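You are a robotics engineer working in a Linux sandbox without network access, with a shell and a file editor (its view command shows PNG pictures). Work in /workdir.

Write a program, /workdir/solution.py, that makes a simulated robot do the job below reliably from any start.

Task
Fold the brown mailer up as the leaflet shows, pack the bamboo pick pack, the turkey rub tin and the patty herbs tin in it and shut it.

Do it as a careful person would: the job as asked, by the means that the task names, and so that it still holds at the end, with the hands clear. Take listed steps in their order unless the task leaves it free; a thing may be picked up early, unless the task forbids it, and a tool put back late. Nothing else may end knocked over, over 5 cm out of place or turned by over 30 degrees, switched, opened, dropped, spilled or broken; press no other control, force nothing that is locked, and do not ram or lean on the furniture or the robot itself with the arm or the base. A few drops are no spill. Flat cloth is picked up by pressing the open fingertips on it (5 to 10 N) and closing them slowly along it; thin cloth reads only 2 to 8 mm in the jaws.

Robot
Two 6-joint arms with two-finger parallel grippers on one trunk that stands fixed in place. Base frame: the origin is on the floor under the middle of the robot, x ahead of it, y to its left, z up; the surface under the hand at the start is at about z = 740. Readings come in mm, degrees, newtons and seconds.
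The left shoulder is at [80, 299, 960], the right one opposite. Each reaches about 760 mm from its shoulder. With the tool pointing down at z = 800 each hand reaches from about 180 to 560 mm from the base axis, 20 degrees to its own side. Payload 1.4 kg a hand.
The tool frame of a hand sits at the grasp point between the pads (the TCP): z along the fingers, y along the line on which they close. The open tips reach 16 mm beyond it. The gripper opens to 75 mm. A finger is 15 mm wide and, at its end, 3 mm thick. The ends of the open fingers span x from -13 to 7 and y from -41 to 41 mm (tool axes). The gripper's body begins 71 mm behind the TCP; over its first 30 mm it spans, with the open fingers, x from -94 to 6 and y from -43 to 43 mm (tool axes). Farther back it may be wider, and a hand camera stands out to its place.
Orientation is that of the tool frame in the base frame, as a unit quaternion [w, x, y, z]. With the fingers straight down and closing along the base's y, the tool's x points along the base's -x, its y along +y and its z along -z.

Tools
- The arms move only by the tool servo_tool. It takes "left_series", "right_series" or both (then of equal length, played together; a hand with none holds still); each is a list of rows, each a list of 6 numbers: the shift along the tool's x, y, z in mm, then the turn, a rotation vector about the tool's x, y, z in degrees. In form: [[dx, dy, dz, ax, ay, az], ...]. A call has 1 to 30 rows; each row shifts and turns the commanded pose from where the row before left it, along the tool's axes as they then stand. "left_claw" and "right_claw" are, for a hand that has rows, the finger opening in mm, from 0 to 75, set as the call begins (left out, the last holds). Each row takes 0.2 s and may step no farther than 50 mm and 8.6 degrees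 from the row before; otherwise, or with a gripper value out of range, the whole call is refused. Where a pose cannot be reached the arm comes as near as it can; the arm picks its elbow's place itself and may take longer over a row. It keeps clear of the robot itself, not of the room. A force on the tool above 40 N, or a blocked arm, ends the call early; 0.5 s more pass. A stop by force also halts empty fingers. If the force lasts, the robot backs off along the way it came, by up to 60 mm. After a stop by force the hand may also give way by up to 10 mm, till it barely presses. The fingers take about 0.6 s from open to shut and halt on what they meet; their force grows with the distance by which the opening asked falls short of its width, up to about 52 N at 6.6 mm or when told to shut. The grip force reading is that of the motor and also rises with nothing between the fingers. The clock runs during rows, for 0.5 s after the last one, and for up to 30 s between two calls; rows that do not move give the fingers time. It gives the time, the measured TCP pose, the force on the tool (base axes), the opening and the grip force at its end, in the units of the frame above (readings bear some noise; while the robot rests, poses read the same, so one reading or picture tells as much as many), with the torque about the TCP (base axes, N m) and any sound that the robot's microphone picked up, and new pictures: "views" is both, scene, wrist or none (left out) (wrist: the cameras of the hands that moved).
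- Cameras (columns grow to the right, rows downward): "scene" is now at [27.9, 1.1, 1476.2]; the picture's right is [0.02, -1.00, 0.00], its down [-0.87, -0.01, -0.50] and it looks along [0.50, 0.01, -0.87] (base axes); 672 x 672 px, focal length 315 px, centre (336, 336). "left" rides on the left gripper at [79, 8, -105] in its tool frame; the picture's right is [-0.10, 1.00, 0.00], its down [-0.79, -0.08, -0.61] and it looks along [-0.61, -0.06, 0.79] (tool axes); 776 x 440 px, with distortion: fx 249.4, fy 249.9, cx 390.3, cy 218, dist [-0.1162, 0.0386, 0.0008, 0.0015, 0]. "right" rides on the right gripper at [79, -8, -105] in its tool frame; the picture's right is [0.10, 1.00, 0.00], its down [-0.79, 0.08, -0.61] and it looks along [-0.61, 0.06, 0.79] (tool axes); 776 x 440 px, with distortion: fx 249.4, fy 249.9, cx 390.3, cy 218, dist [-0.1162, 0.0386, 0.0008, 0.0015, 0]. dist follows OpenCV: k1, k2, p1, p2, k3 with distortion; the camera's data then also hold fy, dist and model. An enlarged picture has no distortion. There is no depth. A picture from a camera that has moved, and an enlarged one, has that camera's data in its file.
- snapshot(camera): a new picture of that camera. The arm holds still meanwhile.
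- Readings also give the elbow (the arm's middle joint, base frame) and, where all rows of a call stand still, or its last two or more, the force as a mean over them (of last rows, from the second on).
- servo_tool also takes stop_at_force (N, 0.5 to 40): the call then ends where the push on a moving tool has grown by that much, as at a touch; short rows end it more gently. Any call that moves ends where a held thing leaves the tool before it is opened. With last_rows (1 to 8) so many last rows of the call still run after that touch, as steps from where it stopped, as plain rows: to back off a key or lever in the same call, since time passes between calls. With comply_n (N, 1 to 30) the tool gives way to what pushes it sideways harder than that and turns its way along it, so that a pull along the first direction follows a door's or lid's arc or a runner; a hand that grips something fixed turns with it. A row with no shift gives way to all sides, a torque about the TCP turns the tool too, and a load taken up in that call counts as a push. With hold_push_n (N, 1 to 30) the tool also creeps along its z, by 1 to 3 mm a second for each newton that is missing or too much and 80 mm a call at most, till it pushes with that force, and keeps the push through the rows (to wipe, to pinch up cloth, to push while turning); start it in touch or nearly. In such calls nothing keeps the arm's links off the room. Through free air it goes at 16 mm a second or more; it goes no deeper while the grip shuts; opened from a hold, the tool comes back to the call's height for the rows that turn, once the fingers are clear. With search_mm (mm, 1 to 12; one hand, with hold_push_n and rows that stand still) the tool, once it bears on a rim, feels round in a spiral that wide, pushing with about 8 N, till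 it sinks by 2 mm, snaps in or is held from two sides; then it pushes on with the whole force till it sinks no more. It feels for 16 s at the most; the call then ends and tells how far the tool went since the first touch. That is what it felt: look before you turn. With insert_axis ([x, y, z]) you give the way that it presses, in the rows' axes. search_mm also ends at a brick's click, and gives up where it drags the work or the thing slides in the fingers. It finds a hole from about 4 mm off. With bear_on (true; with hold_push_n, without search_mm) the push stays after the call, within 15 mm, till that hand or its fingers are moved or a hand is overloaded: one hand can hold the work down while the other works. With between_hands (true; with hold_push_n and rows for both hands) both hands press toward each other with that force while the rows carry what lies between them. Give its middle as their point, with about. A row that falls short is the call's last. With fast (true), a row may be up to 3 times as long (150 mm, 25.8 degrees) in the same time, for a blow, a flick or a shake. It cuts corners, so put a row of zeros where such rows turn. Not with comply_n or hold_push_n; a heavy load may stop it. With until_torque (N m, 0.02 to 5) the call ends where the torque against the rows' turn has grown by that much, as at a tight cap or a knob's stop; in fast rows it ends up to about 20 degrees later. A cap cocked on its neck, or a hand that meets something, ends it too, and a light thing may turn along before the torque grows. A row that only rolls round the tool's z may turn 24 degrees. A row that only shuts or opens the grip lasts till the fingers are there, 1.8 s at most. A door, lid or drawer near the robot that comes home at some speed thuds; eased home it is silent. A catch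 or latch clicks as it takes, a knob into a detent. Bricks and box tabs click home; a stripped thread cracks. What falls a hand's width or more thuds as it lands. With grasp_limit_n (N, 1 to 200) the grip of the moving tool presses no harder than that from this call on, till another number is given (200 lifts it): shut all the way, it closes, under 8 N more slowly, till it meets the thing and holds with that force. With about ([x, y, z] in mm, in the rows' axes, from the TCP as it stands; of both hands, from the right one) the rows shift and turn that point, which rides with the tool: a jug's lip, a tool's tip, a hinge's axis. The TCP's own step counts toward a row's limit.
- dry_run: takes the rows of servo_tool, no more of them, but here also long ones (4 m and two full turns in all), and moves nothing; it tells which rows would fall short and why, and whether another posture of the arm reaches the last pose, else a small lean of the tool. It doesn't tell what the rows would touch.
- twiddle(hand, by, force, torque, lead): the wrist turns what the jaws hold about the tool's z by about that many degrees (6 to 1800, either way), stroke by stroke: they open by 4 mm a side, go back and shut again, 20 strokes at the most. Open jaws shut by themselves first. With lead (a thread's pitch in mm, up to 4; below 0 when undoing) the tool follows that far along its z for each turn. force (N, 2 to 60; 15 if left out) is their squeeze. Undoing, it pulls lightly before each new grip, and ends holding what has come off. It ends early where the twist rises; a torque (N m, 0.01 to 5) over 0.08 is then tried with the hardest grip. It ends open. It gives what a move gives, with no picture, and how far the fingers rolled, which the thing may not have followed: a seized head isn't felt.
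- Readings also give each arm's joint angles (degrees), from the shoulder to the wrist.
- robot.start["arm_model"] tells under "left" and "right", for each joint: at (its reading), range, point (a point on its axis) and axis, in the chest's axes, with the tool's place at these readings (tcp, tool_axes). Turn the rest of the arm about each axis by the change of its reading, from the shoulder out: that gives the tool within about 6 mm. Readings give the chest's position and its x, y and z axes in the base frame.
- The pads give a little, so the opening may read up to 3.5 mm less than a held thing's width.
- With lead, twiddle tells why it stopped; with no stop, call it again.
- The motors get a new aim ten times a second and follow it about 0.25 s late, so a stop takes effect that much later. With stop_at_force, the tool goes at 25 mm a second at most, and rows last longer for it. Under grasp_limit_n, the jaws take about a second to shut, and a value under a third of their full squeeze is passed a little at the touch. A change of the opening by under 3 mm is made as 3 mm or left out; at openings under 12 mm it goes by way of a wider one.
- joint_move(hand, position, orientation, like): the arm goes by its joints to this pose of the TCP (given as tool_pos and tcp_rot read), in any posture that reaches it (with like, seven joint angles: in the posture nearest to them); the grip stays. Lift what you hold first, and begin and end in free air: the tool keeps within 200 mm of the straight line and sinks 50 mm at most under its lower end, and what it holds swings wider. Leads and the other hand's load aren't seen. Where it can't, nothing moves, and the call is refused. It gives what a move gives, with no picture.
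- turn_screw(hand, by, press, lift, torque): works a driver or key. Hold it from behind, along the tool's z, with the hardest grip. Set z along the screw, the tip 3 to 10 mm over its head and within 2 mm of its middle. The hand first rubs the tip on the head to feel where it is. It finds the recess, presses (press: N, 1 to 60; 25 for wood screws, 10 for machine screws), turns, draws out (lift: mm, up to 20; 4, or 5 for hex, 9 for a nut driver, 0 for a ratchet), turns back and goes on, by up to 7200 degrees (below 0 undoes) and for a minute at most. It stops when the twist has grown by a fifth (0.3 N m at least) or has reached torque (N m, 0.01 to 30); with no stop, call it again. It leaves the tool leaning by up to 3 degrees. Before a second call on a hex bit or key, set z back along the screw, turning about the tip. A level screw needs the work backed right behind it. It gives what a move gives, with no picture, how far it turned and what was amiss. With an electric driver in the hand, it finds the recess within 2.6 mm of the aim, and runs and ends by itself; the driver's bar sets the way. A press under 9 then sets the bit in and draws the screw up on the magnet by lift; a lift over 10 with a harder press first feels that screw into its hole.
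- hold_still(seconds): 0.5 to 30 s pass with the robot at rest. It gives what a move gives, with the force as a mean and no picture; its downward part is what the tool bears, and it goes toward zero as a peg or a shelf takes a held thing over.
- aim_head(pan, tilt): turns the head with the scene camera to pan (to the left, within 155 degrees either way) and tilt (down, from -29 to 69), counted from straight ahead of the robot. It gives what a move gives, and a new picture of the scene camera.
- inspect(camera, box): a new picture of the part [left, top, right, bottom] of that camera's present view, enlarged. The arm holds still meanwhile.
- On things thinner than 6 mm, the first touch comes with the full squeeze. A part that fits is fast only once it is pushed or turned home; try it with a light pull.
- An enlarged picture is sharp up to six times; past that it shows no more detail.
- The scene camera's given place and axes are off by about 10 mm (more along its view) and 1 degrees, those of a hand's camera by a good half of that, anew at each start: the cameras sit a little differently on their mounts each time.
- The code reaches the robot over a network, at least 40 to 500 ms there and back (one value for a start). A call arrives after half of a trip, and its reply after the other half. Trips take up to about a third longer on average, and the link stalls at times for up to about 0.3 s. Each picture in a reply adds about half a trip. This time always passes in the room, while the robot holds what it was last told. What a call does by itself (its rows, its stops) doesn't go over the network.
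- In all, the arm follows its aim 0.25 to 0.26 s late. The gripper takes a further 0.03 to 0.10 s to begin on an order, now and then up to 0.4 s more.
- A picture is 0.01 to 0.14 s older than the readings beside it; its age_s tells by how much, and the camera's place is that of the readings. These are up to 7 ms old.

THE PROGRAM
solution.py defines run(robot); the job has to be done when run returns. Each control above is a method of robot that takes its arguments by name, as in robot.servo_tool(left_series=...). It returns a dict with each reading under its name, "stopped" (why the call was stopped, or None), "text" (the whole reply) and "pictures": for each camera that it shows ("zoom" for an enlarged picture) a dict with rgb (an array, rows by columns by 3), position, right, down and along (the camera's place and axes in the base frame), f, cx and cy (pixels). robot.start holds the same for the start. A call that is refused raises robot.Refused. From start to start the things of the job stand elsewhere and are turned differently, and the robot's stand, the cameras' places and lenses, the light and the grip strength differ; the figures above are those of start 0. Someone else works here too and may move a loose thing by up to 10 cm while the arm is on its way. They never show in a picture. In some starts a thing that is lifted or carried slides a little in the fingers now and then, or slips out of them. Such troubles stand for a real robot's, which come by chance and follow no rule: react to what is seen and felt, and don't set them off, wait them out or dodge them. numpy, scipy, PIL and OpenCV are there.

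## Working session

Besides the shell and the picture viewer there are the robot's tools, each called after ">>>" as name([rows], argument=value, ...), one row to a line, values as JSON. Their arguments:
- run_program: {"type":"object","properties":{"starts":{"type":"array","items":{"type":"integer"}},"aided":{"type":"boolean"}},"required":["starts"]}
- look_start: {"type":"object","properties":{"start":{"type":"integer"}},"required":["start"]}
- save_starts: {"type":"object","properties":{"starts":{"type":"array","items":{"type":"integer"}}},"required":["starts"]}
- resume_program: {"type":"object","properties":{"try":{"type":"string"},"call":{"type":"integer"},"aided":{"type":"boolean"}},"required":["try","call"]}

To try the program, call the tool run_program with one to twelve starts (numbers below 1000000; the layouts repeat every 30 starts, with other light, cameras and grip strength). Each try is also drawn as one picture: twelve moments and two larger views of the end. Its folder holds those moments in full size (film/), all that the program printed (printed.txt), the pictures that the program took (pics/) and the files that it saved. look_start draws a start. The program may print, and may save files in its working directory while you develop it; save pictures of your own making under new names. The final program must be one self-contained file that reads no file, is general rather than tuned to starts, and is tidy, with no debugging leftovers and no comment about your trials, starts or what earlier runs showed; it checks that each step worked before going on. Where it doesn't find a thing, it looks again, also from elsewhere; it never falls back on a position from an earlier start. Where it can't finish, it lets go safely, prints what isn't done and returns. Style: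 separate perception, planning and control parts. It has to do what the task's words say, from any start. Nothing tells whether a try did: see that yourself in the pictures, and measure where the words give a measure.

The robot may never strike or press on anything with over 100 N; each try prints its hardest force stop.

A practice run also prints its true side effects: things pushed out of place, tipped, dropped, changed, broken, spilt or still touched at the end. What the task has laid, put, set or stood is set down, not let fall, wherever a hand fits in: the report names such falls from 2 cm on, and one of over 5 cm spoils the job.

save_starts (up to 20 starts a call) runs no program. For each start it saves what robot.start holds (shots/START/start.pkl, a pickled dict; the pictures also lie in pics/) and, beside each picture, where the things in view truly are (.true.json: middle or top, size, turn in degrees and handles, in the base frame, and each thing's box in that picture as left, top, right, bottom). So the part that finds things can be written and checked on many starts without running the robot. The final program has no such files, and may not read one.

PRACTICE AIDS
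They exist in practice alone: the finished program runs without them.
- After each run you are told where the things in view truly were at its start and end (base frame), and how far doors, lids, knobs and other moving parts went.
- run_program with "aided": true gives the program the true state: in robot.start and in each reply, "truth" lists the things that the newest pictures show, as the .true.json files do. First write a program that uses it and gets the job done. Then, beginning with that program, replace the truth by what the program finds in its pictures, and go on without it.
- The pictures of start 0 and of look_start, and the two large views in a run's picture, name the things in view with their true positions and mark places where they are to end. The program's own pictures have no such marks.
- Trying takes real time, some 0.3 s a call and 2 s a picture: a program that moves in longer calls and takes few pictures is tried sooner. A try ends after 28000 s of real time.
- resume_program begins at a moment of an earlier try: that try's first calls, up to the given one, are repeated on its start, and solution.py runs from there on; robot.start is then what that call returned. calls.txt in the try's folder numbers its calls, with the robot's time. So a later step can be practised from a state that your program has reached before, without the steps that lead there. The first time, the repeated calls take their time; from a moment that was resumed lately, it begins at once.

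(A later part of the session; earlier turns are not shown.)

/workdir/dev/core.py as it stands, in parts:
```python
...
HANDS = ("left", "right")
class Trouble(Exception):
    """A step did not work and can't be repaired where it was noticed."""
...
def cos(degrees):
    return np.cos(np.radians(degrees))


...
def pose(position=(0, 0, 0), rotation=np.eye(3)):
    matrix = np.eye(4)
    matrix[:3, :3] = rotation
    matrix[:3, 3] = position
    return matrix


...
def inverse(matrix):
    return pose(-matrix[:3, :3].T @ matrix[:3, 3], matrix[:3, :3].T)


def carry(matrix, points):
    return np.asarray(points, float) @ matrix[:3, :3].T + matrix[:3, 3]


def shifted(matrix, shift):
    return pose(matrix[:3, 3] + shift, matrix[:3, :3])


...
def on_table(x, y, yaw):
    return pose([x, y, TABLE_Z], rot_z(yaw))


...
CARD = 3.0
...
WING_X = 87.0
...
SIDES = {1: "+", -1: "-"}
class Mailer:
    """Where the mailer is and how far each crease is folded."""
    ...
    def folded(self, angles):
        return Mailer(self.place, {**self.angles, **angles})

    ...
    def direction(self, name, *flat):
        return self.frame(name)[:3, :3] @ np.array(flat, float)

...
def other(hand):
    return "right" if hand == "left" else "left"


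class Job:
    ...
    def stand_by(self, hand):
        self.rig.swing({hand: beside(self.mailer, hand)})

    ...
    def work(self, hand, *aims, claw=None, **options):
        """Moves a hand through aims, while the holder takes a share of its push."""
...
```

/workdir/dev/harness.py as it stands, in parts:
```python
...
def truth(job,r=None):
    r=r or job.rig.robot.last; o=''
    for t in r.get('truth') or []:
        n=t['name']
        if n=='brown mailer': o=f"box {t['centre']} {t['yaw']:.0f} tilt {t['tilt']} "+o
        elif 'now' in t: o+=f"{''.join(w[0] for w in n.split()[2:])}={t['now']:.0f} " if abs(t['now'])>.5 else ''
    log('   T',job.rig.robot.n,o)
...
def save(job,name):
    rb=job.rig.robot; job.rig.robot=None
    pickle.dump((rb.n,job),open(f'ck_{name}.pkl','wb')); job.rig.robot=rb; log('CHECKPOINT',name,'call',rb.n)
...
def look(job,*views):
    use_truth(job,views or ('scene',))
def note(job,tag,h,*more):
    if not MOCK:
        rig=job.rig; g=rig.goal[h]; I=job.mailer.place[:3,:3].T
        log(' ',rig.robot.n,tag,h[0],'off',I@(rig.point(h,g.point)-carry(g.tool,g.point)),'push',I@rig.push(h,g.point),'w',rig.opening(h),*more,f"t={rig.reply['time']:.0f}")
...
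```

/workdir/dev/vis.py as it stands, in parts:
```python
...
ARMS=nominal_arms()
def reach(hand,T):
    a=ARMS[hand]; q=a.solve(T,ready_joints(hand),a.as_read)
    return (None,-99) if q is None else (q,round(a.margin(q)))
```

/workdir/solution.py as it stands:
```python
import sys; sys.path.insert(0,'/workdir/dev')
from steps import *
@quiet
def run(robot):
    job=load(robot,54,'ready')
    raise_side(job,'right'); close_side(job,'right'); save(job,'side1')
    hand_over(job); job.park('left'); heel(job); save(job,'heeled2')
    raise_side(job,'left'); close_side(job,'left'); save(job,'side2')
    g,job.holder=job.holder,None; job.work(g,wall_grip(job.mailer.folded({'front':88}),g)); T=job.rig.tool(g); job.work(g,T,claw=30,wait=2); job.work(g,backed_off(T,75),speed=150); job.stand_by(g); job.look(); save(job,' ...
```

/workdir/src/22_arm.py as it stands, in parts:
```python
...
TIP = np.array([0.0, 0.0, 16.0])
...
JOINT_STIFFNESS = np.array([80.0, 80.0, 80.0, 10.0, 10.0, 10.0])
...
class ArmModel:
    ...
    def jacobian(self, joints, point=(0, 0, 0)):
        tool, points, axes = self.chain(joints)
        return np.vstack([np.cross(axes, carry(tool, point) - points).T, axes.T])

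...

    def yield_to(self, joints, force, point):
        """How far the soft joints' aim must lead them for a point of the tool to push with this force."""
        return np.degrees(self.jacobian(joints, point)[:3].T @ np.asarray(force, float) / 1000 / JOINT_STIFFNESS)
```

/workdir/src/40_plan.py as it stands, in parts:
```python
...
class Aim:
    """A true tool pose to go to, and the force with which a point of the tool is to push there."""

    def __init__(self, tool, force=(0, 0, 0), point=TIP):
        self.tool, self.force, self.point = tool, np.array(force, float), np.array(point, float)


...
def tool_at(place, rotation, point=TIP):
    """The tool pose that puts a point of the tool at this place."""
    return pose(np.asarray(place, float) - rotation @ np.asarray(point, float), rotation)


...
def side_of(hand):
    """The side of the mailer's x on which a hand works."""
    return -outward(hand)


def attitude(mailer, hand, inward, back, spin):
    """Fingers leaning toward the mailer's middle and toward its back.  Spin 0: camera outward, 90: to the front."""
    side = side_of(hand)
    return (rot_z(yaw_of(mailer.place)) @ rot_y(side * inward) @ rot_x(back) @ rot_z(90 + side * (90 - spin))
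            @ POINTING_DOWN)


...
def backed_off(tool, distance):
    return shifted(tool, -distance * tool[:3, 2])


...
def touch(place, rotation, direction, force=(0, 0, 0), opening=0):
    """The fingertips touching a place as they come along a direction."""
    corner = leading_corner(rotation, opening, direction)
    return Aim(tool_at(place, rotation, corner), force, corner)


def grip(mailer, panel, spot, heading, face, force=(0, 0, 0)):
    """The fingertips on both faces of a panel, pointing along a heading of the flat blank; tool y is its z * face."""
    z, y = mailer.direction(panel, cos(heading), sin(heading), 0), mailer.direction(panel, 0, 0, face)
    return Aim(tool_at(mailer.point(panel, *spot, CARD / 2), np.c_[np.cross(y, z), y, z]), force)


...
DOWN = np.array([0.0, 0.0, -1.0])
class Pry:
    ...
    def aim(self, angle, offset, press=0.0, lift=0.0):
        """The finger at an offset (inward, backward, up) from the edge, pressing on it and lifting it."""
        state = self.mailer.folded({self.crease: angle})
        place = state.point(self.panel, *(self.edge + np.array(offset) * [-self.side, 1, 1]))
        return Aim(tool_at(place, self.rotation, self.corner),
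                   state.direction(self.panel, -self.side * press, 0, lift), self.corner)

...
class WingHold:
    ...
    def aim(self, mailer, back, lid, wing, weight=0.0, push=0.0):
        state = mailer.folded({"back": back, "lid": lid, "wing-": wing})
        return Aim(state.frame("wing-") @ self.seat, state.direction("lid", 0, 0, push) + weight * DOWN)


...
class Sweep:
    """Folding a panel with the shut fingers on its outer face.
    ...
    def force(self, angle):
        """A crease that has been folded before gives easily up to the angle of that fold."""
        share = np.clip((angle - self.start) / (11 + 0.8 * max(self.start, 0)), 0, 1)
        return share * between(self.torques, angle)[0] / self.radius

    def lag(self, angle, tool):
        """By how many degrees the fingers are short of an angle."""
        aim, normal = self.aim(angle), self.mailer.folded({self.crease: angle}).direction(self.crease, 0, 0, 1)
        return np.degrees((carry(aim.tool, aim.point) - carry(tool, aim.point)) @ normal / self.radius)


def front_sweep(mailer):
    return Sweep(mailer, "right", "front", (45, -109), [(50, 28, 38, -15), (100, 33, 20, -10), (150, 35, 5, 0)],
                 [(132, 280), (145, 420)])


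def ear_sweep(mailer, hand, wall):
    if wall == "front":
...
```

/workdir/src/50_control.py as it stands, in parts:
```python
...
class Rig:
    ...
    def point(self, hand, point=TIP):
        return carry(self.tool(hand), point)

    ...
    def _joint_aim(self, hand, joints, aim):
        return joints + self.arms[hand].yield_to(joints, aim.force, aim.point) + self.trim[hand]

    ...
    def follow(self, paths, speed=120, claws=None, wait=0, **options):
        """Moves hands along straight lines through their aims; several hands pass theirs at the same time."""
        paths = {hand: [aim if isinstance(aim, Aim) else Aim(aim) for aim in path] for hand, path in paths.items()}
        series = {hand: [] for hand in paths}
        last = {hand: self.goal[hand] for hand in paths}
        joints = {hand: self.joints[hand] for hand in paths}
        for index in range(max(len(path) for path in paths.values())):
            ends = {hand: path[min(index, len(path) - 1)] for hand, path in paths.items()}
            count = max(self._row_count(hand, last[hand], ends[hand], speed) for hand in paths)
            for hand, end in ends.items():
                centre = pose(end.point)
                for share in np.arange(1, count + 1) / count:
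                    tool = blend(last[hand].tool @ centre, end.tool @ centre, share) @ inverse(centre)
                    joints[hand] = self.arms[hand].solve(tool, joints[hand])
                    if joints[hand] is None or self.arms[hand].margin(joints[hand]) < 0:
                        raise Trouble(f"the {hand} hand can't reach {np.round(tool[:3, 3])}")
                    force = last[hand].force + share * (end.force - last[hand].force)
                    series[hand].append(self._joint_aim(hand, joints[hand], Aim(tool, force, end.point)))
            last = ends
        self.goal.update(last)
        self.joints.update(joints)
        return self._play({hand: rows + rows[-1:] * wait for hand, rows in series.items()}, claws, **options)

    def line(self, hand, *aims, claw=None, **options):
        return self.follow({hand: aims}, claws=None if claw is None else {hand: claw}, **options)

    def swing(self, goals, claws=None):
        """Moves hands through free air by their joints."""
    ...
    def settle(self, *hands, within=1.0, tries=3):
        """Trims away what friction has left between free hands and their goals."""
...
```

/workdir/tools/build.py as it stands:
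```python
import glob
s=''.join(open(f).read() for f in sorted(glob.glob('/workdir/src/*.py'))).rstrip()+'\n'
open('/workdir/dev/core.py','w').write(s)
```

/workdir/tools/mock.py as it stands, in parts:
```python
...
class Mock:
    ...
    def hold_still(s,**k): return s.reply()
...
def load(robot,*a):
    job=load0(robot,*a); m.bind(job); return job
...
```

```bash
cd /workdir; cat runs/056_start14/log.txt | cut -c1-260
```

```text
  195 raised r off [-2.7 -2.5  3.5] push [-1.9  0.9 -1.6] w 0.0 t=341
   T 195 box [437.0, 9.0, 741.0] -89 tilt 0 riw=6 lfe=86 rwt=7 fw=90 row=86 lbe=82 rfe=89 rbe=89 
  196 45 r off [-20.3   0.4  13.7] push [-3.1  1.  -3.4] w 74.8 t=343
   T 196 box [437.0, 9.0, 741.0] -89 tilt 0 riw=14 rwt=38 lfe=86 fw=90 row=90 rfe=90 rbe=90 lbe=82 
  197 130 r off [ 3.4 -2.9 -0.9] push [ 0.   0.4 -4.2] w 74.8 t=346
   T 197 box [437.0, 9.0, 741.0] -89 tilt 0 rwt=98 row=88 riw=36 rfe=89 rbe=89 lfe=86 fw=90 lbe=82 bw=86 
  198 40 r off [-3.4 -3.7  0.2] push [ 0.8  1.1 -3.7] w 40.0 t=347
   T 198 box [437.0, 9.0, 741.0] -89 tilt 0 riw=52 row=89 rwt=98 rfe=89 rbe=90 lfe=86 fw=90 lbe=82 bw=86 
  199 25 r off [-4.3 -3.3  2.3] push [ 0.7  1.6 -3.9] w 25.1 t=348
   T 199 box [437.0, 9.0, 741.0] -89 tilt 0 riw=61 row=89 rfe=90 rwt=98 rbe=90 lfe=86 fw=90 lbe=82 bw=86 
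  200 pinch r off [ 1.2 -1.  -0.4] push [-0.1 -0.2  1.1] w 8.4 59.0 t=351
   T 200 box [439.0, 9.0, 742.0] -89 tilt 0 riw=107 row=90 rfe=90 rwt=73 rbe=90 lfe=86 fw=89 lbe=82 bw=86 
  201 light r off [ 0.8 -2.4  0.7] push [-0.3  0.6 -1. ] w 9.2 6.9 t=352
   T 201 box [439.0, 9.0, 742.0] -89 tilt 0 riw=107 row=90 rfe=90 rwt=73 rbe=90 lfe=86 fw=89 lbe=82 bw=86 
  sound 202 ['heard: click, click']
  202 press r off [ 1.6 -3.8  2.4] push [ -0.5   1.7 -11.7] w 9.2 ['stopped', 'text', 'time', 'chest position', 'chest axes', 'head pan, tilt', 'heard', 'truth', 'pictures'] t=354
   T 202 box [439.0, 9.0, 741.0] -89 tilt 0 riw=100 row=90 rfe=90 rwt=80 rbe=90 lfe=86 fw=89 lbe=82 bw=88 
   T 203 box [439.0, 9.0, 741.0] -89 tilt 0 riw=99 row=90 rfe=90 rwt=80 rbe=90 lfe=86 fw=89 lbe=82 bw=88 
   T 206 [425.    3.3] -89.6  front_ear-=86 front=90 back_ear-=82 back=88 wing-=2 lid=-13 front_ear+=90 inner+=99
CHECKPOINT side1 call 206
  210 at r off [-0.9  1.   0.6] push [-0.4 -0.1 -0.7] w 45.4 t=365
  211 grip r off [-0.5 -0.9  0.5] push [-0.5  0.2 -1.1] w 2.4 59.1 t=367
  218 heeled r off [ 4.5 -6.2 -1.6] push [-0.5  0.7 -3.5] w 2.4 t=379
   T 218 box [424.0, 0.0, 816.0] -84 tilt 45 rfe=90 fw=89 riw=99 rwt=80 row=90 rbe=90 bw=88 l=-13 lfe=85 lbe=84 
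   T 220 [421.8  -3.6] -90.4  front_ear+=90 front=90 inner+=99 rim+=80 outer+=90 back_ear+=90 back=88 lid=-13 front_ear-=85 back_ear-=82
CHECKPOINT heeled2 call 220
  223 raised l off [ 5.2 -3.1  0.4] push [0.4 0.1 0.4] w 0.0 t=390
   T 223 box [436.0, 2.0, 741.0] -90 tilt 0 liw=6 rfe=90 lwt=7 fw=91 riw=99 rwt=80 row=90 llw=2 low=87 rbe=90 lfe=89 
  224 45 l off [23.7  0.7 12.8] push [ 1.8  0.5 -1.9] w 74.8 t=391
   T 224 box [436.0, 2.0, 741.0] -90 tilt 0 liw=15 lwt=40 rfe=90 fw=91 riw=99 rwt=80 row=90 low=90 llw=2 lfe=90 lbe=90 
  225 130 l off [-1.1 -0.7 -0.6] push [-0.7  0.  -3.4] w 75.1 t=394
   T 225 box [436.0, 2.0, 741.0] -90 tilt 0 lwt=88 low=87 liw=45 lfe=89 lbe=89 rfe=90 fw=91 riw=99 rwt=80 row=90 rbe=90 
  226 40 l off [ 4.8 -3.7 -2.2] push [-1.4 -0.1 -1.7] w 40.2 t=396
   T 226 box [436.0, 2.0, 741.0] -90 tilt 0 liw=52 low=89 lfe=90 lwt=98 lbe=89 rfe=90 fw=91 riw=99 rwt=80 row=90 rbe=90 
  227 25 l off [ 5.  -3.6 -0.3] push [-1.2  0.8 -2.1] w 25.1 t=397
   T 227 box [436.0, 2.0, 741.0] -90 tilt 0 liw=62 low=89 lfe=90 lwt=98 lbe=89 rfe=90 fw=91 riw=99 rwt=80 row=90 rbe=90 
  228 pinch l off [-1.5 -2.2 -3.4] push [-0.2 -0.7  2.6] w 8.4 57.5 t=399
   T 228 box [436.0, 2.0, 742.0] -90 tilt 0 liw=110 low=90 lfe=90 lwt=70 lbe=90 rfe=90 fw=91 riw=99 rwt=80 row=90 rbe=90 
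  229 light l off [-1.4 -2.6 -2.1] push [-0.  -0.1  0.6] w 9.2 6.3 t=401
   T 229 box [436.0, 2.0, 742.0] -90 tilt 0 liw=110 low=90 lfe=90 lwt=70 lbe=90 rfe=90 fw=91 riw=99 rwt=80 row=90 rbe=90 
  sound 230 ['heard: click, click']
  230 press l off [-0.7 -4.7 -0.2] push [ -0.1   1.1 -10.2] w 9.2 ['stopped', 'text', 'time', 'chest position', 'chest axes', 'head pan, tilt', 'heard', 'truth', 'pictures'] t=402
   T 230 box [436.0, 2.0, 741.0] -90 tilt 0 liw=100 low=90 lfe=90 lwt=80 lbe=90 rfe=90 fw=91 riw=99 rwt=80 row=90 rbe=90 
   T 231 box [436.0, 2.0, 741.0] -90 tilt 0 liw=99 low=90 lfe=90 lwt=80 lbe=90 rfe=90 fw=91 riw=99 rwt=80 row=90 rbe=90 
   T 234 [422.3  -3.6] -90.6  front_ear+=90 front=91 inner+=99 rim+=80 outer+=90 back_ear+=90 back=89 lid=-13 front_ear-=90 inner-=99
CHECKPOINT side2 call 234
   T 239 [421.4  -4.6] -91.9  rim+=80 wing-=2 rim-=80 outer+=90 front_ear+=90 outer-=90 front_ear-=90 inner+=99 back_ear+=90 inner-=99
CHECKPOINT box call 239
```

View /workdir/runs/056_start14/film.png

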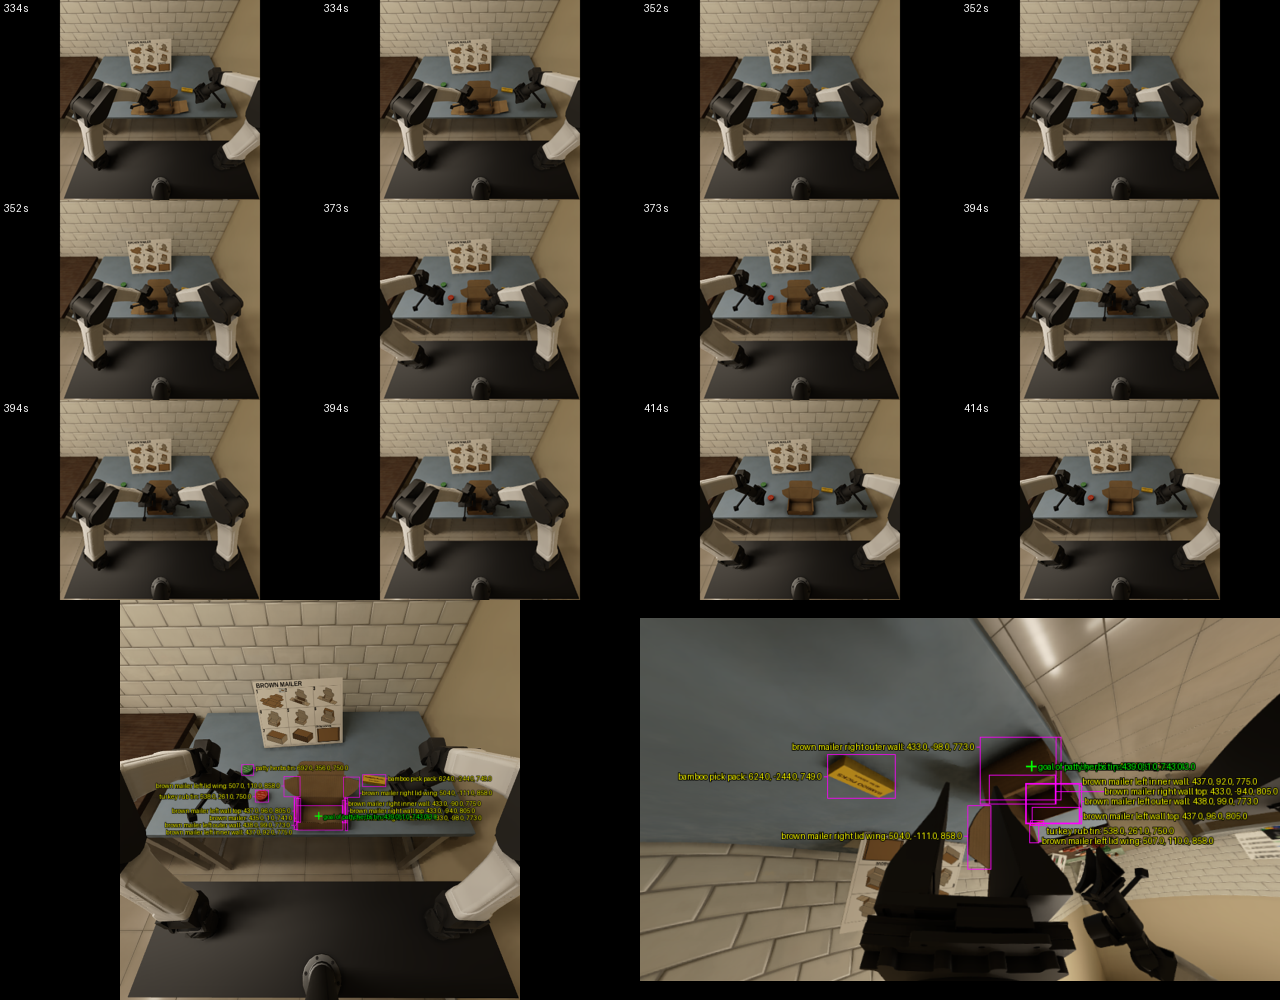

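```bash
cd /workdir; sed -n 55,112p src/50_control.py; cat dev/vis.py tools/mock.py tools/mock_check.py
```

```text
    def view_of(self, picture, camera):
        if camera == "scene":
            return View(picture, camera_pose(picture) @ self.scene_seat, camera)
        return View(picture, self.tool(camera) @ self.arms[camera].seat(), camera, self.read_joints(camera))

    # -- moves --

    def _start_from_reading(self, hand):
        self.sent[hand] = read_pose(self.reply, hand)
        self.joints[hand] = self.read_joints(hand)
        self.goal[hand] = Aim(self.tool(hand))
        self.trim[hand] = np.zeros(6)
        self.leads[hand] = self.joints[hand], np.zeros(6)

    def models_changed(self):
        for hand in HANDS:
            goal = self.goal[hand]
            self.goal[hand] = Aim(self.arms[hand].truly(self.joints[hand]), goal.force, goal.point)

    def _with_lead(self, hand, joints):
        """The pose to send for a joint aim: each joint is led a little, to get over its friction."""
        last, lead = self.leads[hand]
        lead = np.clip(lead + 0.5 * (joints - last), -FRICTION_LEAD, FRICTION_LEAD)
        self.leads[hand] = joints, lead
        return self.arms[hand].as_read(joints + lead)

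    def _rows(self, aims):
        """Rows that take each hand through its list of joint aims; steps that are too long are split."""
        rows = {hand: [] for hand in aims}
        for index in range(max(len(series) for series in aims.values())):
            starts = dict(self.sent)
            ends = {hand: self._with_lead(hand, series[min(index, len(series) - 1)]) for hand, series in aims.items()}
            steps = np.array([difference(ends[hand], starts[hand]) for hand in aims])
            count = int(max(np.linalg.norm(steps[:, :3], axis=1).max() / 49,
                            np.linalg.norm(steps[:, 3:], axis=1).max() / 8.5)) + 1
            for hand in aims:
                for share in np.arange(1, count + 1) / count:
                    target = blend(starts[hand], ends[hand], share)
                    step = inverse(self.sent[hand]) @ target
                    rows[hand].append([float(value) for value in (*step[:3, 3], *turn_vector(step))])
                    self.sent[hand] = target
        return rows

    def _play(self, aims, claws=None, **options):
        """Sends the hands through their joint aims.  False if it was cut short."""
        rows = self._rows(aims)
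        options.update({hand + "_claw": float(claw) for hand, claw in (claws or {}).items()})
        for first in range(0, max(map(len, rows.values())), 30):
            self.reply = self.robot.servo_tool(**options, **{hand + "_series": rows[hand][first:first + 30] for hand in rows})
            if self.reply["stopped"] or any("out of reach" in key for key in self.reply):
                self.reply = self.robot.hold_still(seconds=0.5)
                for hand in aims:
                    self._start_from_reading(hand)
                return False
        return True

    def _joint_aim(self, hand, joints, aim):
"""Offline hand model, clearances and drawings."""
import sys; sys.path.insert(0,'/workdir/dev')
from core import *
from scipy.spatial import cKDTree, ConvexHull
def finger_section(z): return np.interp(-z,[-16,0,20,50,71],[-7,-13,-32,-62,-94]), 3+0.22*(16-z)
def hand_parts(w,hand='left'):
    parts=[]; zs=[16,0,-20,-50,-71]
    for s in (-1,1):
        for a,b in zip(zs,zs[1:]):
            parts.append(('f+' if s>0 else 'f-',np.array([[x,s*y,z] for z in (a,b) for x in (finger_section(z)[0],6) for y in (w/2,w/2+finger_section(z)[1])])))
    box=lambda x0,x1,y0,y1,z0,z1:np.array([[x,y,z] for x in (x0,x1) for y in (y0,y1) for z in (z0,z1)],float)
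    h=max(45,w/2+22); parts.append(('rail',box(-94,6,-h,h,-105,-71)))
    parts.append(('motor',np.array([[-44+32*cos(a),32*sin(a),z] for a in range(0,360,45) for z in (-105,-250)])))
    c=8 if hand=='left' else -8
    parts.append(('cam',box(70,100,c-16,c+16,-126,-95))); parts.append(('boom',box(-10,80,-14,14,-135,-115)))
    return parts
_cache={}
def hand_cloud(w,hand='left'):
    k=(round(w),hand)
    if k not in _cache:
        rng=np.random.default_rng(0); pts=[];names=[]
        for n,p in hand_parts(w,hand):
            H=ConvexHull(p); q=[p]
            for t in H.simplices:
                a,b,c=p[t]; m=int(max(np.linalg.norm(b-a),np.linalg.norm(c-a),np.linalg.norm(c-b))/(3 if p[:,2].max()>-10 else 7))+1
                q.append(np.array([a+(b-a)*i/m+(c-a)*j/m for i in range(m+1) for j in range(m+1-i)]))
            q=np.unique(np.round(np.vstack(q)/(1 if p[:,2].max()>-10 else 2))*(1 if p[:,2].max()>-10 else 2),axis=0); pts.append(q); names+=[n]*len(q)
        _cache[k]=(np.vstack(pts),np.array(names))
    return _cache[k]
def panel_dist(p,panel):
    """signed-ish distance of points (flat frame) to the slab of a panel"""
    o=panel.outline; a=o; b=np.roll(o,-1,0); d=b-a
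    r=p[:,None,:2]-a[None]; t=np.clip((r*d).sum(-1)/(d*d).sum(-1),0,1); e=np.linalg.norm(r-t[...,None]*d,axis=-1).min(1)
    cross=((a[None,:,1]>p[:,None,1])!=(b[None,:,1]>p[:,None,1]))&(p[:,None,0]<d[None,:,0]*(p[:,None,1]-a[None,:,1])/(d[None,:,1]+1e-12)+a[None,:,0])
    e[cross.sum(1)%2==1]=0; h=np.abs(p[:,2]-1.5)-1.5
    return np.where(e==0,h,np.hypot(e,np.maximum(h,0)))
def clear(tool,w,mailer,hand='left',limit=8,tipz=8):
    """{panel: (dist, part, tool point)} for what comes nearer than limit; tips (z>tipz) are listed apart"""
    pts,names=hand_cloud(w,hand); P=carry(tool,pts); out={}
    for n,F in [(n,mailer.frame(n)) for n in PANELS]:
        q=carry(inverse(F),P); near=np.abs(q[:,2])<limit+3
        if not near.any(): continue
        d=panel_dist(q[near],PANELS[n]); tip=pts[near][:,2]>tipz
        for tag,m in (('',~tip),('@tip',tip)):
            if m.any() and d[m].min()<limit: i=np.flatnonzero(m)[d[m].argmin()]; out[n+tag]=(round(d[i],1),names[near][i],pts[near][i].round().astype(int).tolist())
    z=P[:,2]-TABLE_Z; m=pts[:,2]<=tipz
    if z[m].min()<limit: out['table']=(round(z[m].min(),1),names[m][z[m].argmin()])
    return out
def arm_cloud(arm,q,w,hand):
    tool,pts,_=arm.chain(q); c=[carry(tool,hand_cloud(w,hand)[0][::3])]; r=[np.zeros(len(c[0]))]
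    for a,b in ((pts[2],pts[3]),(pts[3],pts[4])): c.append(a+np.linspace(0,1,15)[:,None]*(b-a)); r.append(np.full(15,40.))
    return np.vstack(c),np.concatenate(r)
def hands_gap(arms,qs,ws):
    (a,ra),(b,rb)=[arm_cloud(arms[h],qs[h],ws[h],h) for h in HANDS]; best=1e9
    for m in (rb==0,rb>0):
        d,i=cKDTree(b[m]).query(a); best=min(best,(d-ra-rb[m][i]).min())
    return best
def draw(mailer,tools,views=((-150,25),(-90,0),(180,0),(180,89)),size=330,span=460,centre=(0,30,70),extra=()):
    """tools: list of (pose, opening, hand). views: (azimuth of the eye in the mailer frame, elevation)."""
    ims=[]; I=inverse(mailer.place)
    polys=[]
    for n,F in [(n,mailer.frame(n)) for n in PANELS]: o=PANELS[n].outline; polys.append((carry(I@F,np.c_[o,np.full(len(o),1.5)]),(90,150,205),False))
    for T,w,h in tools:
        for n,p in hand_parts(w,h): polys.append((carry(I@T,p),(200,120,60) if h=='left' else (90,170,90),True))
    for p in extra: polys.append((np.asarray(p,float),(60,60,220),True))
    for az,el in views:
        eye=rot_z(az)@rot_y(-el)@[1,0,0]; r=rot_z(az)@[0,1,0]; u=np.cross(eye,r); im=np.full((size,size,3),255,np.uint8)
        for p,col,hull in sorted(polys,key=lambda t:t[0].mean(0)@eye):
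            q=((np.c_[(p-centre)@r,-(p-centre)@u]*size/span+size/2)*8).astype(np.int32)
            if hull: q=cv2.convexHull(q)[:,0]
            o=im.copy(); cv2.fillPoly(o,[q],col,cv2.LINE_AA,3); im=cv2.addWeighted(o,.55,im,.45,0); cv2.polylines(im,[q],True,tuple(int(c*.5) for c in col),1,cv2.LINE_AA,3)
        ims.append(im)
    return np.hstack(ims)
def nominal_arms():
    import pickle; s=pickle.load(open('/workdir/shots/14/start.pkl','rb'))
    return {h:ArmModel(s['arm_model'][h],np.array(s['chest position']),inverse(read_pose(s,h))@camera_pose(s['pictures'][h])) for h in HANDS}
ARMS=nominal_arms()
def reach(hand,T):
    a=ARMS[hand]; q=a.solve(T,ready_joints(hand),a.as_read)
    return (None,-99) if q is None else (q,round(a.margin(q)))
"""Runs solution.py against a perfect kinematic robot without pictures: catches reach errors."""
import sys,os,pickle,glob,runpy,traceback; sys.path.insert(0,'/workdir/dev'); os.chdir('/tmp'); open('log.txt','w')
import harness, core
from core import *
class Mock:
    Refused=Exception; start=None
    def bind(s,job): s.job=job; s.rig=job.rig; s.T=dict(job.rig.sent); s.q={h:job.rig.read_joints(h) for h in HANDS}; s.w={h:job.rig.opening(h) for h in HANDS}; s.t=0
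    def reply(s):
        r=dict(stopped=None,text='',time=s.t,pictures={})
        for h in HANDS:
            x,y,z,w=Rotation.from_matrix(s.T[h][:3,:3]).as_quat(); q=s.q[h]
            r.update({h+'_tool_pos':s.T[h][:3,3],h+'_tcp_rot':[w,x,y,z],h+'_joint angles':[q[0],q[1],0,*q[2:]],h+'_grip_width':s.w[h],h+'_ft_force':[0,0,0],h+'_finger_force':0})
        return r
    def servo_tool(s,**k):
        for h in HANDS:
            for row in k.get(h+'_series',[]):
                assert np.linalg.norm(row[:3])<=50 and np.linalg.norm(row[3:])<=8.6,row
            s.w[h]=k.get(h+'_claw',s.w[h])
        if os.environ.get('GAP'): import vis; print('gap',s.rig.robot.n,round(vis.hands_gap(s.rig.arms,s.q,s.w)),{h[0]:s.T[h][:3,3].round() for h in HANDS},{h[0]:s.q[h].round() for h in HANDS})
        for h in HANDS:
            if k.get(h+'_series'): s.q[h]=s.rig.joints[h]; s.T[h]=s.rig.arms[h].as_read(s.q[h])
        s.t+=.7+.2*max(len(k.get(h+'_series',[])) for h in HANDS)
        return s.reply()
    def hold_still(s,**k): return s.reply()
    def snapshot(s,camera,box=None):
        p=dict(rgb=np.zeros((8,8,3),np.uint8),position=[0,0,1500],right=[0,-1,0],down=[-1,0,0],along=[0,0,-1],f=300,cx=4,cy=4); r=s.reply(); r['pictures']={camera:p,'zoom':p}; return r
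    inspect=snapshot
m=Mock(); m.start=pickle.load(open('/workdir/shots/14/start.pkl','rb')); load0=harness.load; init0=core.Job.__init__
def init(job,robot): init0(job,robot); m.bind(job)
core.Job.__init__=init
def load(robot,*a):
    job=load0(robot,*a); m.bind(job); return job
harness.load=load; harness.MOCK=True; core.Job.calibrate=lambda *a,**k:None
exec(open('/workdir/tools/mock_check.py').read())
try: runpy.run_path(sys.argv[1] if len(sys.argv)>1 else '/workdir/solution.py')['run'](m); print('mock ok',round(m.t),'s')
except Exception as e: print('MOCK FAIL',[f'{os.path.basename(f.filename)}:{f.lineno}' for f in traceback.extract_tb(e.__traceback__) if 'solution' in f.filename or 'core' in f.filename],repr(e))
# clearance checks along mocked moves; CL=limit (mm), DRAW=call,call,.. -> /tmp/a.png
import vis
LIM=float(os.environ.get('CL',6)); DRAW=[int(v) for v in os.environ.get('DRAW','').split(',') if v]; IMS=[]
LAST=[None]; frame0=Mailer.frame; aim0=Aim.__init__
def frame(s,n): LAST[0]=s; return frame0(s,n)
def aim_init(s,*a,**k): aim0(s,*a,**k); s.state=LAST[0]
Mailer.frame=frame; Aim.__init__=aim_init
follow0=Rig.follow; swing0=Rig.swing
def where():
    return '>'.join(f'{f.name}:{f.lineno}' for f in traceback.extract_stack() if ('solution' in f.filename or f.filename.endswith('core.py') or 'steps' in f.filename) and f.name not in('work','line'))[-46:]
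def check(rig,samples,claws):
    keep=LAST[0]; worst={}; ws={h:(claws or {}).get(h,m.w[h]) for h in HANDS}; q=dict(rig.joints); gap=1e9; marg=99
    for tools,state in samples:
        for h,T in tools.items():
            r=rig.arms[h].solve(T,q[h]); q[h]=q[h] if r is None else r; marg=min(marg,rig.arms[h].margin(q[h]))
            for k,v in vis.clear(T,ws[h],state,h,LIM,tipz=-3).items():
                if h==m.job.holder and k in('floor','table') or k==getattr(m.job,'gripped',0): continue
                if '@' not in k and v[0]<worst.get((h[0],k),(99,))[0]: worst[h[0],k]=v[:2]
            P=carry(T,vis.hand_cloud(ws[h],h)[0]); d=np.hypot(np.maximum(P[:,0]-135,0),np.maximum(np.abs(P[:,2]-880)-15,0)).min()
            if d<25 and d<worst.get((h[0],'plate'),(99,))[0]: worst[h[0],'plate']=(round(d),'')
        gap=min(gap,vis.hands_gap(rig.arms,q,ws))
    txt=' '.join(f'{h}:{k}={v[0]:.0f}{v[1]}' for (h,k),v in worst.items())+(f' GAP={gap:.0f}' if gap<25 else '')+(f' JOINT={marg:.0f}{[q[h].round().tolist() for h in tools]}' if marg<8 else '')
    if txt or os.environ.get('ALL'): print(rig.robot.n+1,where(),txt)
    if rig.robot.n+1 in DRAW:
        tools,state=samples[-1]; IMS.append(vis.draw(state,[(rig.arms[h].truly(q[h]),ws[h],h) for h in HANDS])); cv2.imwrite('/tmp/a.png',np.vstack(IMS))
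    LAST[0]=keep
def mix(a,b,t): return Mailer(blend(a.place,b.place,t),{k:a.angles[k]+t*(b.angles[k]-a.angles[k]) for k in a.angles})
def follow(rig,paths,speed=120,claws=None,**k):
    hs=[h for h in paths if h!=m.job.holder] or list(paths); h=hs[0]; prev={g:rig.goal[g].tool for g in paths}; ps=None; samples=[]
    for i in range(max(map(len,paths.values()))):
        a={g:p[min(i,len(p)-1)] for g,p in paths.items()}; st=getattr(a[h],'state',None) or m.job.mailer; T={g:getattr(x,'tool',x) for g,x in a.items()}
        if ps is not None or not isinstance(a[h],Aim): samples.append(({g:blend(prev[g],T[g],.5) for g in T},mix(ps or st,st,.5)))
        samples.append((T,st)); prev,ps=T,st
    check(rig,samples,claws); return follow0(rig,paths,speed,claws,**k)
def swing(rig,goals,claws=None):
    ends={h:rig.arms[h].solve(g,ready_joints(h)) for h,g in goals.items()}
    if all(e is not None for e in ends.values()):
        check(rig,[({h:rig.arms[h].truly(rig.joints[h]+t*(e-rig.joints[h])) for h,e in ends.items()},m.job.mailer) for t in np.linspace(.15,1,7)],claws)
    return swing0(rig,goals,claws)
Rig.follow=follow; Rig.swing=swing
```

```bash
cd /workdir; python3 - <<'E'
import re
p='src/40_plan.py'; s=open(p).read()
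s=s.replace('''    """A true tool pose to go to, and the force with which a point of the tool is to push there."""

    def __init__(self, tool, force=(0, 0, 0), point=TIP):
        self.tool, self.force, self.point = tool, np.array(force, float), np.array(point, float)
''','''    """A true tool pose to go to, and the force (and torque, N mm) with which a point of the tool is to push there."""

    torque = np.zeros(3)

    def __init__(self, tool, force=(0, 0, 0), point=TIP, torque=(0, 0, 0)):
        self.tool, self.force, self.point = tool, np.array(force, float), np.array(point, float)
        self.torque = np.array(torque, float)

    def place(self):
        return carry(self.tool, self.point)

    def against(self, pushing):
        """This aim for a hand that also has to bear the push of another."""
        return Aim(self.tool, self.force - pushing.force, self.point,
                   self.torque - np.cross(pushing.place() - self.place(), pushing.force))
''')
s=s.replace('''def front_sweep(mailer):
    return Sweep(mailer, "right", "front", (45, -109), [(50, 28, 38, -15), (100, 33, 20, -10), (150, 35, 5, 0)],
                 [(132, 280), (145, 420)])


''','')
s=s.rstrip('\n')+'''


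class LidHand:
    """A hand that lies level at a side edge of the lid, with one finger before the lid and one behind."""

    ALONG = 187.5
    LEVER = 38.0

    def __init__(self, hand):
        self.side = side_of(hand)
        self.wing = "wing" + SIDES[self.side]

    def clamp(self, mailer, weight=0.0, out=0.0, ahead=0.0):
        """The fingers on both faces of the lid.  They bear on its hinge."""
        tool = grip(mailer, "lid", (self.side * (62 + out), self.ALONG), 90 + 90 * self.side, self.side).tool
        tool = shifted(tool, mailer.direction("lid", 0, 0, ahead))
        return Aim(tool, weight * DOWN, carry(inverse(tool), mailer.point("lid", self.side * 45, 119.5, CARD / 2)))

    def folding(self, mailer, angle, force=0.0, gap=0.0):
        """The front one of the wide open fingers on the outside of the wing."""
        state, finger = mailer.folded({self.wing: angle}), [0, self.side * (39 + 1.5 * cos(angle)), TIP[2]]
        place = state.point(self.wing, self.side * (WING_X + self.LEVER), self.ALONG, -gap)
        return Aim(tool_at(place, self.clamp(state).tool[:3, :3], finger), state.direction(self.wing, 0, 0, force), finger)

    def pinching(self, mailer, ahead):
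        """The fingers closing on the wing and the lid; they push inward so that the wing doesn't wedge them out."""
        return Aim(self.clamp(mailer, ahead=ahead).tool, mailer.direction("lid", -self.side * 2.0, 0, 0))


def tuck_sweep(mailer):
    return Sweep(mailer, "left", "tuck", (25, 274), [(0, 35, 0, 0), (60, 35, 15, 0), (120, 30, 42, 0)], [(0, 250)])


def lid_press(mailer, force=0.0, gap=0.0):
    """The left hand's shut fingers on top of the lid, near its front edge."""
    normal = mailer.direction("lid", 0, 0, 1)
    return touch(mailer.point("lid", -10, 214, -gap), attitude(mailer, "left", 20, 8, 20), normal, force * normal)


'''
open(p,'w').write(s)
p='src/22_arm.py'; s=open(p).read()
s=s.replace('''    def yield_to(self, joints, force, point):
        """How far the soft joints' aim must lead them for a point of the tool to push with this force."""
        return np.degrees(self.jacobian(joints, point)[:3].T @ np.asarray(force, float) / 1000 / JOINT_STIFFNESS)''','''    def yield_to(self, joints, force, point, torque=(0, 0, 0)):
        """How far the soft joints' aim must lead them for a point of the tool to push with this force."""
        return np.degrees(self.jacobian(joints, point).T @ np.r_[force, torque] / 1000 / JOINT_STIFFNESS)''')
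open(p,'w').write(s)
p='src/50_control.py'; s=open(p).read()
s=s.replace("yield_to(joints, aim.force, aim.point) + self.trim","yield_to(joints, aim.force, aim.point, aim.torque) + self.trim")
s=s.replace('''            for hand, end in ends.items():
                centre = pose(end.point)
''','''            for hand, end in ends.items():
                centre = pose(end.point)
                torque = last[hand].torque + np.cross(last[hand].place() - carry(last[hand].tool, end.point), last[hand].force)
''')
s=s.replace('''                    series[hand].append(self._joint_aim(hand, joints[hand], Aim(tool, force, end.point)))''','''                    aim = Aim(tool, force, end.point, torque + share * (end.torque - torque))
                    series[hand].append(self._joint_aim(hand, joints[hand], aim))''')
open(p,'w').write(s)
E
cat >> dev/steps.py <<'E'
def clamp_lid(job,h):
    rig=job.rig; L=LidHand(h); m=job.mailer; job.gripped='lid'
    rig.swing({h:L.clamp(m,out=110).tool},claws={h:45}); job.work(h,L.clamp(m,out=85),speed=120); rig.settle(h,within=2); job.work(h,L.clamp(m),speed=90); job.note('at',h); truth(job)
    job.work(h,L.clamp(m),claw=0,wait=4); job.note('clamp',h); job.work(h,L.clamp(m,5)); job.holder=h; job.look()
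def on_lid(job,h,aims,states=None,claw=None,**k):
    g=other(h); held=[LidHand(g).clamp(s,5).against(a) for a,s in zip(aims,states or [job.mailer]*len(aims))]
    if not job.rig.follow({h:aims,g:held},claws=None if claw is None else {h:claw},**k): raise Trouble('stopped')
def fold_wing(job,h):
    rig=job.rig; L=LidHand(h); m=job.mailer; a=m.angles[L.wing]; job.holder=other(h)
    ready=L.folding(m,a,gap=22); rig.swing({h:backed_off(ready.tool,40)},claws={h:75}); on_lid(job,h,[ready,L.folding(m,a,gap=6)],speed=90)
    on_lid(job,h,[L.folding(m,v,3.3*min((v-a)/15,1)) for v in np.linspace(a,130,11)[1:]],speed=80); job.note('130',h); job.note('130',other(h)); truth(job)
    on_lid(job,h,[L.pinching(m,0)],claw=45,speed=40,wait=1); job.note('45',h); truth(job)
    on_lid(job,h,[L.pinching(m,0)],claw=0,wait=4); job.note('pinch',h); truth(job)
    job.mailer=m.folded({L.wing:176}); rig.follow({h:[L.clamp(m,4)],other(h):[LidHand(other(h)).clamp(m,1)]}); job.holder=h; job.look()
def let_go_lid(job,h,opening=30):
    rig=job.rig; L=LidHand(h); m=job.mailer; job.holder=other(h)
    on_lid(job,h,[Aim(rig.tool(h))]); on_lid(job,h,[Aim(rig.tool(h))],claw=opening,wait=2); on_lid(job,h,[L.clamp(m,out=100)],speed=120); truth(job)
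def lower_lid(job,lid):
    m=job.mailer; states=[m.folded({'lid':v}) for v in np.linspace(m.angles['lid'],lid,7)[1:]]
    job.rig.follow({h:[LidHand(h).clamp(s,2.5) for s in states] for h in HANDS},speed=70); job.mailer=states[-1]; job.note('low','left'); job.note('low','right'); job.look()
def tuck_in(job):
    rig=job.rig; h='left'; m=job.mailer; sw=tuck_sweep(m); a=sw.start
    ready=sw.aim(a,gap=16); rig.swing({h:backed_off(ready.tool,50)},claws={h:0}); on_lid(job,h,[ready,sw.aim(a,gap=2)],speed=90)
    on_lid(job,h,[sw.aim(v,sw.force(v)) for v in np.linspace(a,122,11)[1:]],speed=70); job.note('tuck',h,sw.lag(122,rig.tool(h))); job.note('tuck','right'); truth(job); save(job,'tucked')
def shut(job):
    rig=job.rig; h='left'; m=job.mailer
    states=[m.folded({'lid':v}) for v in np.linspace(m.angles['lid'],66,4)[1:]]; F=tuck_sweep(m).force(122)
    on_lid(job,h,[tuck_sweep(s).aim(122,F) for s in states],states,speed=50); job.note('down',h); job.note('down','right'); truth(job)
    m=job.mailer=states[-1].folded({'tuck':102}); sw=tuck_sweep(m)
    on_lid(job,h,[sw.aim(108,1),sw.aim(100,gap=15)],speed=70); job.look(); m=job.mailer
    on_lid(job,h,[Aim(shifted(rig.goal[h].tool,[0,0,55])),lid_press(m,gap=15),lid_press(m,2)],speed=90); job.note('top',h); truth(job)
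    L=LidHand('right'); T=rig.tool('right'); job.holder=h
    rig.line('right',T); rig.line('right',T,claw=16,wait=3); truth(job); rig.line('right',backed_off(T,70),speed=100); job.stand_by('right'); job.holder=None; job.look()
    m=job.mailer; job.work(h,*[lid_press(m.folded({'lid':v}),f) for v,f in ((75,4),(83,5),(90,7),(90,12))],speed=50,wait=3); job.note('home',h); truth(job)
    m=job.mailer=m.folded({'lid':90,'tuck':90}); job.work(h,lid_press(m),lid_press(m,gap=50),speed=80); job.stand_by(h); job.look()
E
cat > solution.py <<'E'
import sys; sys.path.insert(0,'/workdir/dev')
from steps import *
@quiet
def run(robot):
    job=load(robot,56,'box')
    clamp_lid(job,'left'); fold_wing(job,'right'); save(job,'wing1')
    let_go_lid(job,'left'); fold_wing(job,'left'); save(job,'wing2')
    lower_lid(job,53); save(job,'low')
    let_go_lid(job,'left',18); job.mailer=job.mailer.folded({'wing-':90}); job.look()
    tuck_in(job); shut(job)
    job.rig.robot.hold_still(seconds=10); job.look()
E
python3 tools/build.py; DRAW=247,270,278 python3 tools/mock.py
```

```text
MOCK FAIL ['solution.py:6', 'core.py:1021'] Trouble("the left hand can't reach [502. 181. 871.]")
```

```bash
cd /workdir; cat > /tmp/t.py <<'E'
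import sys; sys.path.insert(0,'/workdir/dev')
from vis import *
np.set_printoptions(precision=0,suppress=True,linewidth=200)
print(ARMS['left'].limits.tolist())
for X in (420,380):
  for lid in (-13,10,53,66):
    m=Mailer(on_table(X,0,-90),{'back':89,'lid':lid})
    for h in HANDS[:1]:
        L=LidHand(h)
        print(X,lid,h,[ (reach(h,L.clamp(m,out=o).tool)) for o in (0,110)])
E
python3 /tmp/t.py
```

```text
[[-148.0, 173.0], [-88.0, 118.0], [2.0, 175.0], [-88.0, 88.0], [2.0, 178.0], [-118.0, 118.0]]
420 -13 left [(array([  7.,  53., 106., -69.,   7.,  14.]), 5), (array([  -7.,   83.,   39.,  148.,    7., -166.]), -60)]
420 10 left [(array([  8.,  47., 119., -77.,   8.,  -9.]), 6), (array([ -8.,  47., 119., -76.,  -8.,  -9.]), -10)]
420 53 left [(array([ 10.,  52., 135., -96.,  10., -52.]), -8), (array([ -9.,  52., 135., -96.,  -9., -52.]), -11)]
420 66 left [(array([  10.,   57.,  136., -103.,   10.,  -65.]), -15), (array([ -10.,   57.,  136., -103.,  -10.,  -65.]), -15)]
380 -13 left [(array([  8.,  48., 118., -76.,   8.,  14.]), 6), (array([  -8.,   71.,   66.,  134.,    8., -166.]), -48)]
380 10 left [(array([  9.,  44., 130., -83.,   9.,  -9.]), 5), (array([ -9.,  43., 130., -83.,  -9.,  -9.]), -11)]
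380 53 left [(array([  11.,   51.,  144., -105.,   11.,  -52.]), -17), (array([ -11.,   51.,  144., -105.,  -11.,  -52.]), -17)]
380 66 left [(array([  11.,   58.,  144., -112.,   11.,  -65.]), -24), (array([ -11.,   58.,  144., -112.,  -11.,  -65.]), -24)]
```

```bash
cd /workdir; cat > /tmp/t.py <<'E'
import sys; sys.path.insert(0,'/workdir/dev')
from vis import *
np.set_printoptions(precision=0,suppress=True,linewidth=200)
for X in (420,):
 for dl in (15,20,25,30,40):
  for lid in (-13,10,35,53,66):
    m=Mailer(on_table(X,0,-90),{'back':89,'lid':lid})
    h='left'; s=-1
    T=grip(m,'lid',(s*66,119.5+55),90+s*(90+dl),s).tool
    print(X,dl,lid,[reach(h,shifted(backed_off(T,o),m.direction('lid',0,0,a))) for o,a in ((0,0),(100,0),(60,-55))])
E
python3 /tmp/t.py | sed 's/array//g'
```

```text
420 15 -13 [(([  9.,  47.,  86.,  28.,  15., -56.]), 13), (([  -3.,   59.,   58.,   88.,   16., -102.]), 0), (([  1.,  72.,  38.,  80.,  15., -85.]), 8)]
420 15 10 [(([ 10.,  35., 112.,  -6.,  19., -59.]), 17), (([  -4.,   37.,   96.,   53.,   15., -106.]), 12), (([  1.,  43.,  86.,  36.,  15., -85.]), 13)]
420 15 35 [(([ 12.,  32., 133., -42.,  24., -65.]), 22), (([  -5.,   24.,  126.,   13.,   13., -108.]), 10), (([  2.,  27., 119.,  -5.,  16., -85.]), 14)]
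420 15 53 [(([ 13.,  39., 142., -70.,  26., -72.]), 18), (([  -6.,   25.,  143.,  -23.,   11., -108.]), 9), (([  2.,  24., 137., -38.,  17., -86.]), 15)]
420 15 66 [(([ 14.,  48., 144., -89.,  28., -78.]), -1), (([  -6.,   36.,  151.,  -57.,   10., -105.]), 8), (([  2.,  29., 147., -64.,  17., -87.]), 15)]
420 20 -13 [(([ 10.,  48.,  80.,  39.,  20., -61.]), 18), (([ -2.,  57.,  57.,  85.,  21., -96.]), 3), (([  2.,  73.,  31.,  84.,  20., -83.]), 4)]
420 20 10 [(([ 11.,  33., 110.,   2.,  24., -62.]), 22), (([ -2.,  32.,  99.,  47.,  20., -97.]), 18), (([  3.,  41.,  86.,  37.,  21., -82.]), 19)]
420 20 35 [(([ 13.,  28., 134., -37.,  29., -67.]), 27), (([ -3.,  18., 132.,   4.,  18., -98.]), 16), (([  3.,  23., 121.,  -5.,  22., -83.]), 20)]
420 20 53 [(([ 15.,  35., 144., -67.,  33., -73.]), 21), (([ -4.,  21., 150., -35.,  17., -97.]), 15), (([  4.,  20., 141., -38.,  23., -84.]), 21)]
420 20 66 [(([ 16.,  46., 147., -89.,  35., -78.]), -1), (([ -4.,  35., 157., -72.,  17., -96.]), 15), (([  4.,  26., 151., -66.,  24., -85.]), 22)]
420 25 -13 [(([ 11.,  49.,  76.,  46.,  25., -64.]), 23), (([ -0.,  55.,  54.,  85.,  25., -91.]), 3), (None, -99)]
420 25 10 [(([ 13.,  31., 109.,   8.,  30., -64.]), 28), (([ -0.,  28., 100.,  44.,  25., -91.]), 23), (([  4.,  38.,  86.,  38.,  26., -80.]), 24)]
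420 25 35 [(([ 15.,  25., 134., -32.,  36., -68.]), 34), (([ -1.,  12., 135.,  -0.,  25., -91.]), 23), (([  5.,  19., 123.,  -4.,  28., -81.]), 26)]
420 25 53 [(([ 17.,  32., 146., -64.,  40., -73.]), 24), (([ -1.,  15., 155., -41.,  24., -91.]), 20), (([  6.,  15., 144., -38.,  30., -82.]), 28)]
420 25 66 [(([ 18.,  44., 150., -88.,  42., -79.]), 0), (([ -1.,  34., 162., -80.,  24., -91.]), 8), (([  7.,  22., 154., -67.,  32., -84.]), 21)]
420 30 -13 [(([ 12.,  50.,  71.,  52.,  29., -66.]), 27), (([  1.,  55.,  50.,  86.,  30., -87.]), 2), (None, -99)]
420 30 10 [(([ 14.,  30., 107.,  13.,  35., -65.]), 33), (([  2.,  25., 100.,  43.,  30., -87.]), 28), (([  6.,  36.,  85.,  39.,  31., -79.]), 29)]
420 30 35 [(([ 17.,  22., 135., -28.,  42., -68.]), 40), (([  2.,   7., 138.,  -2.,  31., -86.]), 29), (([  8.,  16., 124.,  -3.,  35., -79.]), 33)]
420 30 53 [(([ 20.,  29., 148., -62.,  47., -73.]), 26), (([  3.,  10., 159., -44.,  32., -87.]), 16), (([  9.,  11., 146., -37.,  38., -81.]), 29)]
420 30 66 [(([ 21.,  42., 151., -88.,  50., -78.]), 0), (([  3.,  32., 167., -86.,  33., -87.]), 2), (([ 11.,  19., 158., -67.,  40., -83.]), 17)]
420 40 -13 [(([ 15.,  52.,  61.,  62.,  39., -67.]), 26), (([  5.,  59.,  35.,  94.,  39., -82.]), -6), (None, -99)]
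420 40 10 [(([ 18.,  29., 103.,  21.,  46., -65.]), 44), (([  7.,  21.,  98.,  44.,  42., -80.]), 38), (([ 10.,  34.,  82.,  44.,  43., -75.]), 41)]
420 40 35 [(([ 22.,  18., 134., -21.,  55., -68.]), 41), (([ 10.,  -2., 140.,   0.,  46., -79.]), 35), (([ 13.,  10., 124.,   1.,  48., -75.]), 43)]
420 40 53 [(([ 26.,  24., 149., -57.,  62., -72.]), 26), (([ 13.,  -1., 164., -41.,  51., -80.]), 11), (([ 17.,   4., 148., -33.,  54., -77.]), 27)]
420 40 66 [(([ 28.,  39., 154., -85.,  66., -77.]), 3), (([ 15.,  28., 174., -92.,  54., -82.]), -4), (([ 19.,  12., 162., -65.,  58., -81.]), 13)]
```

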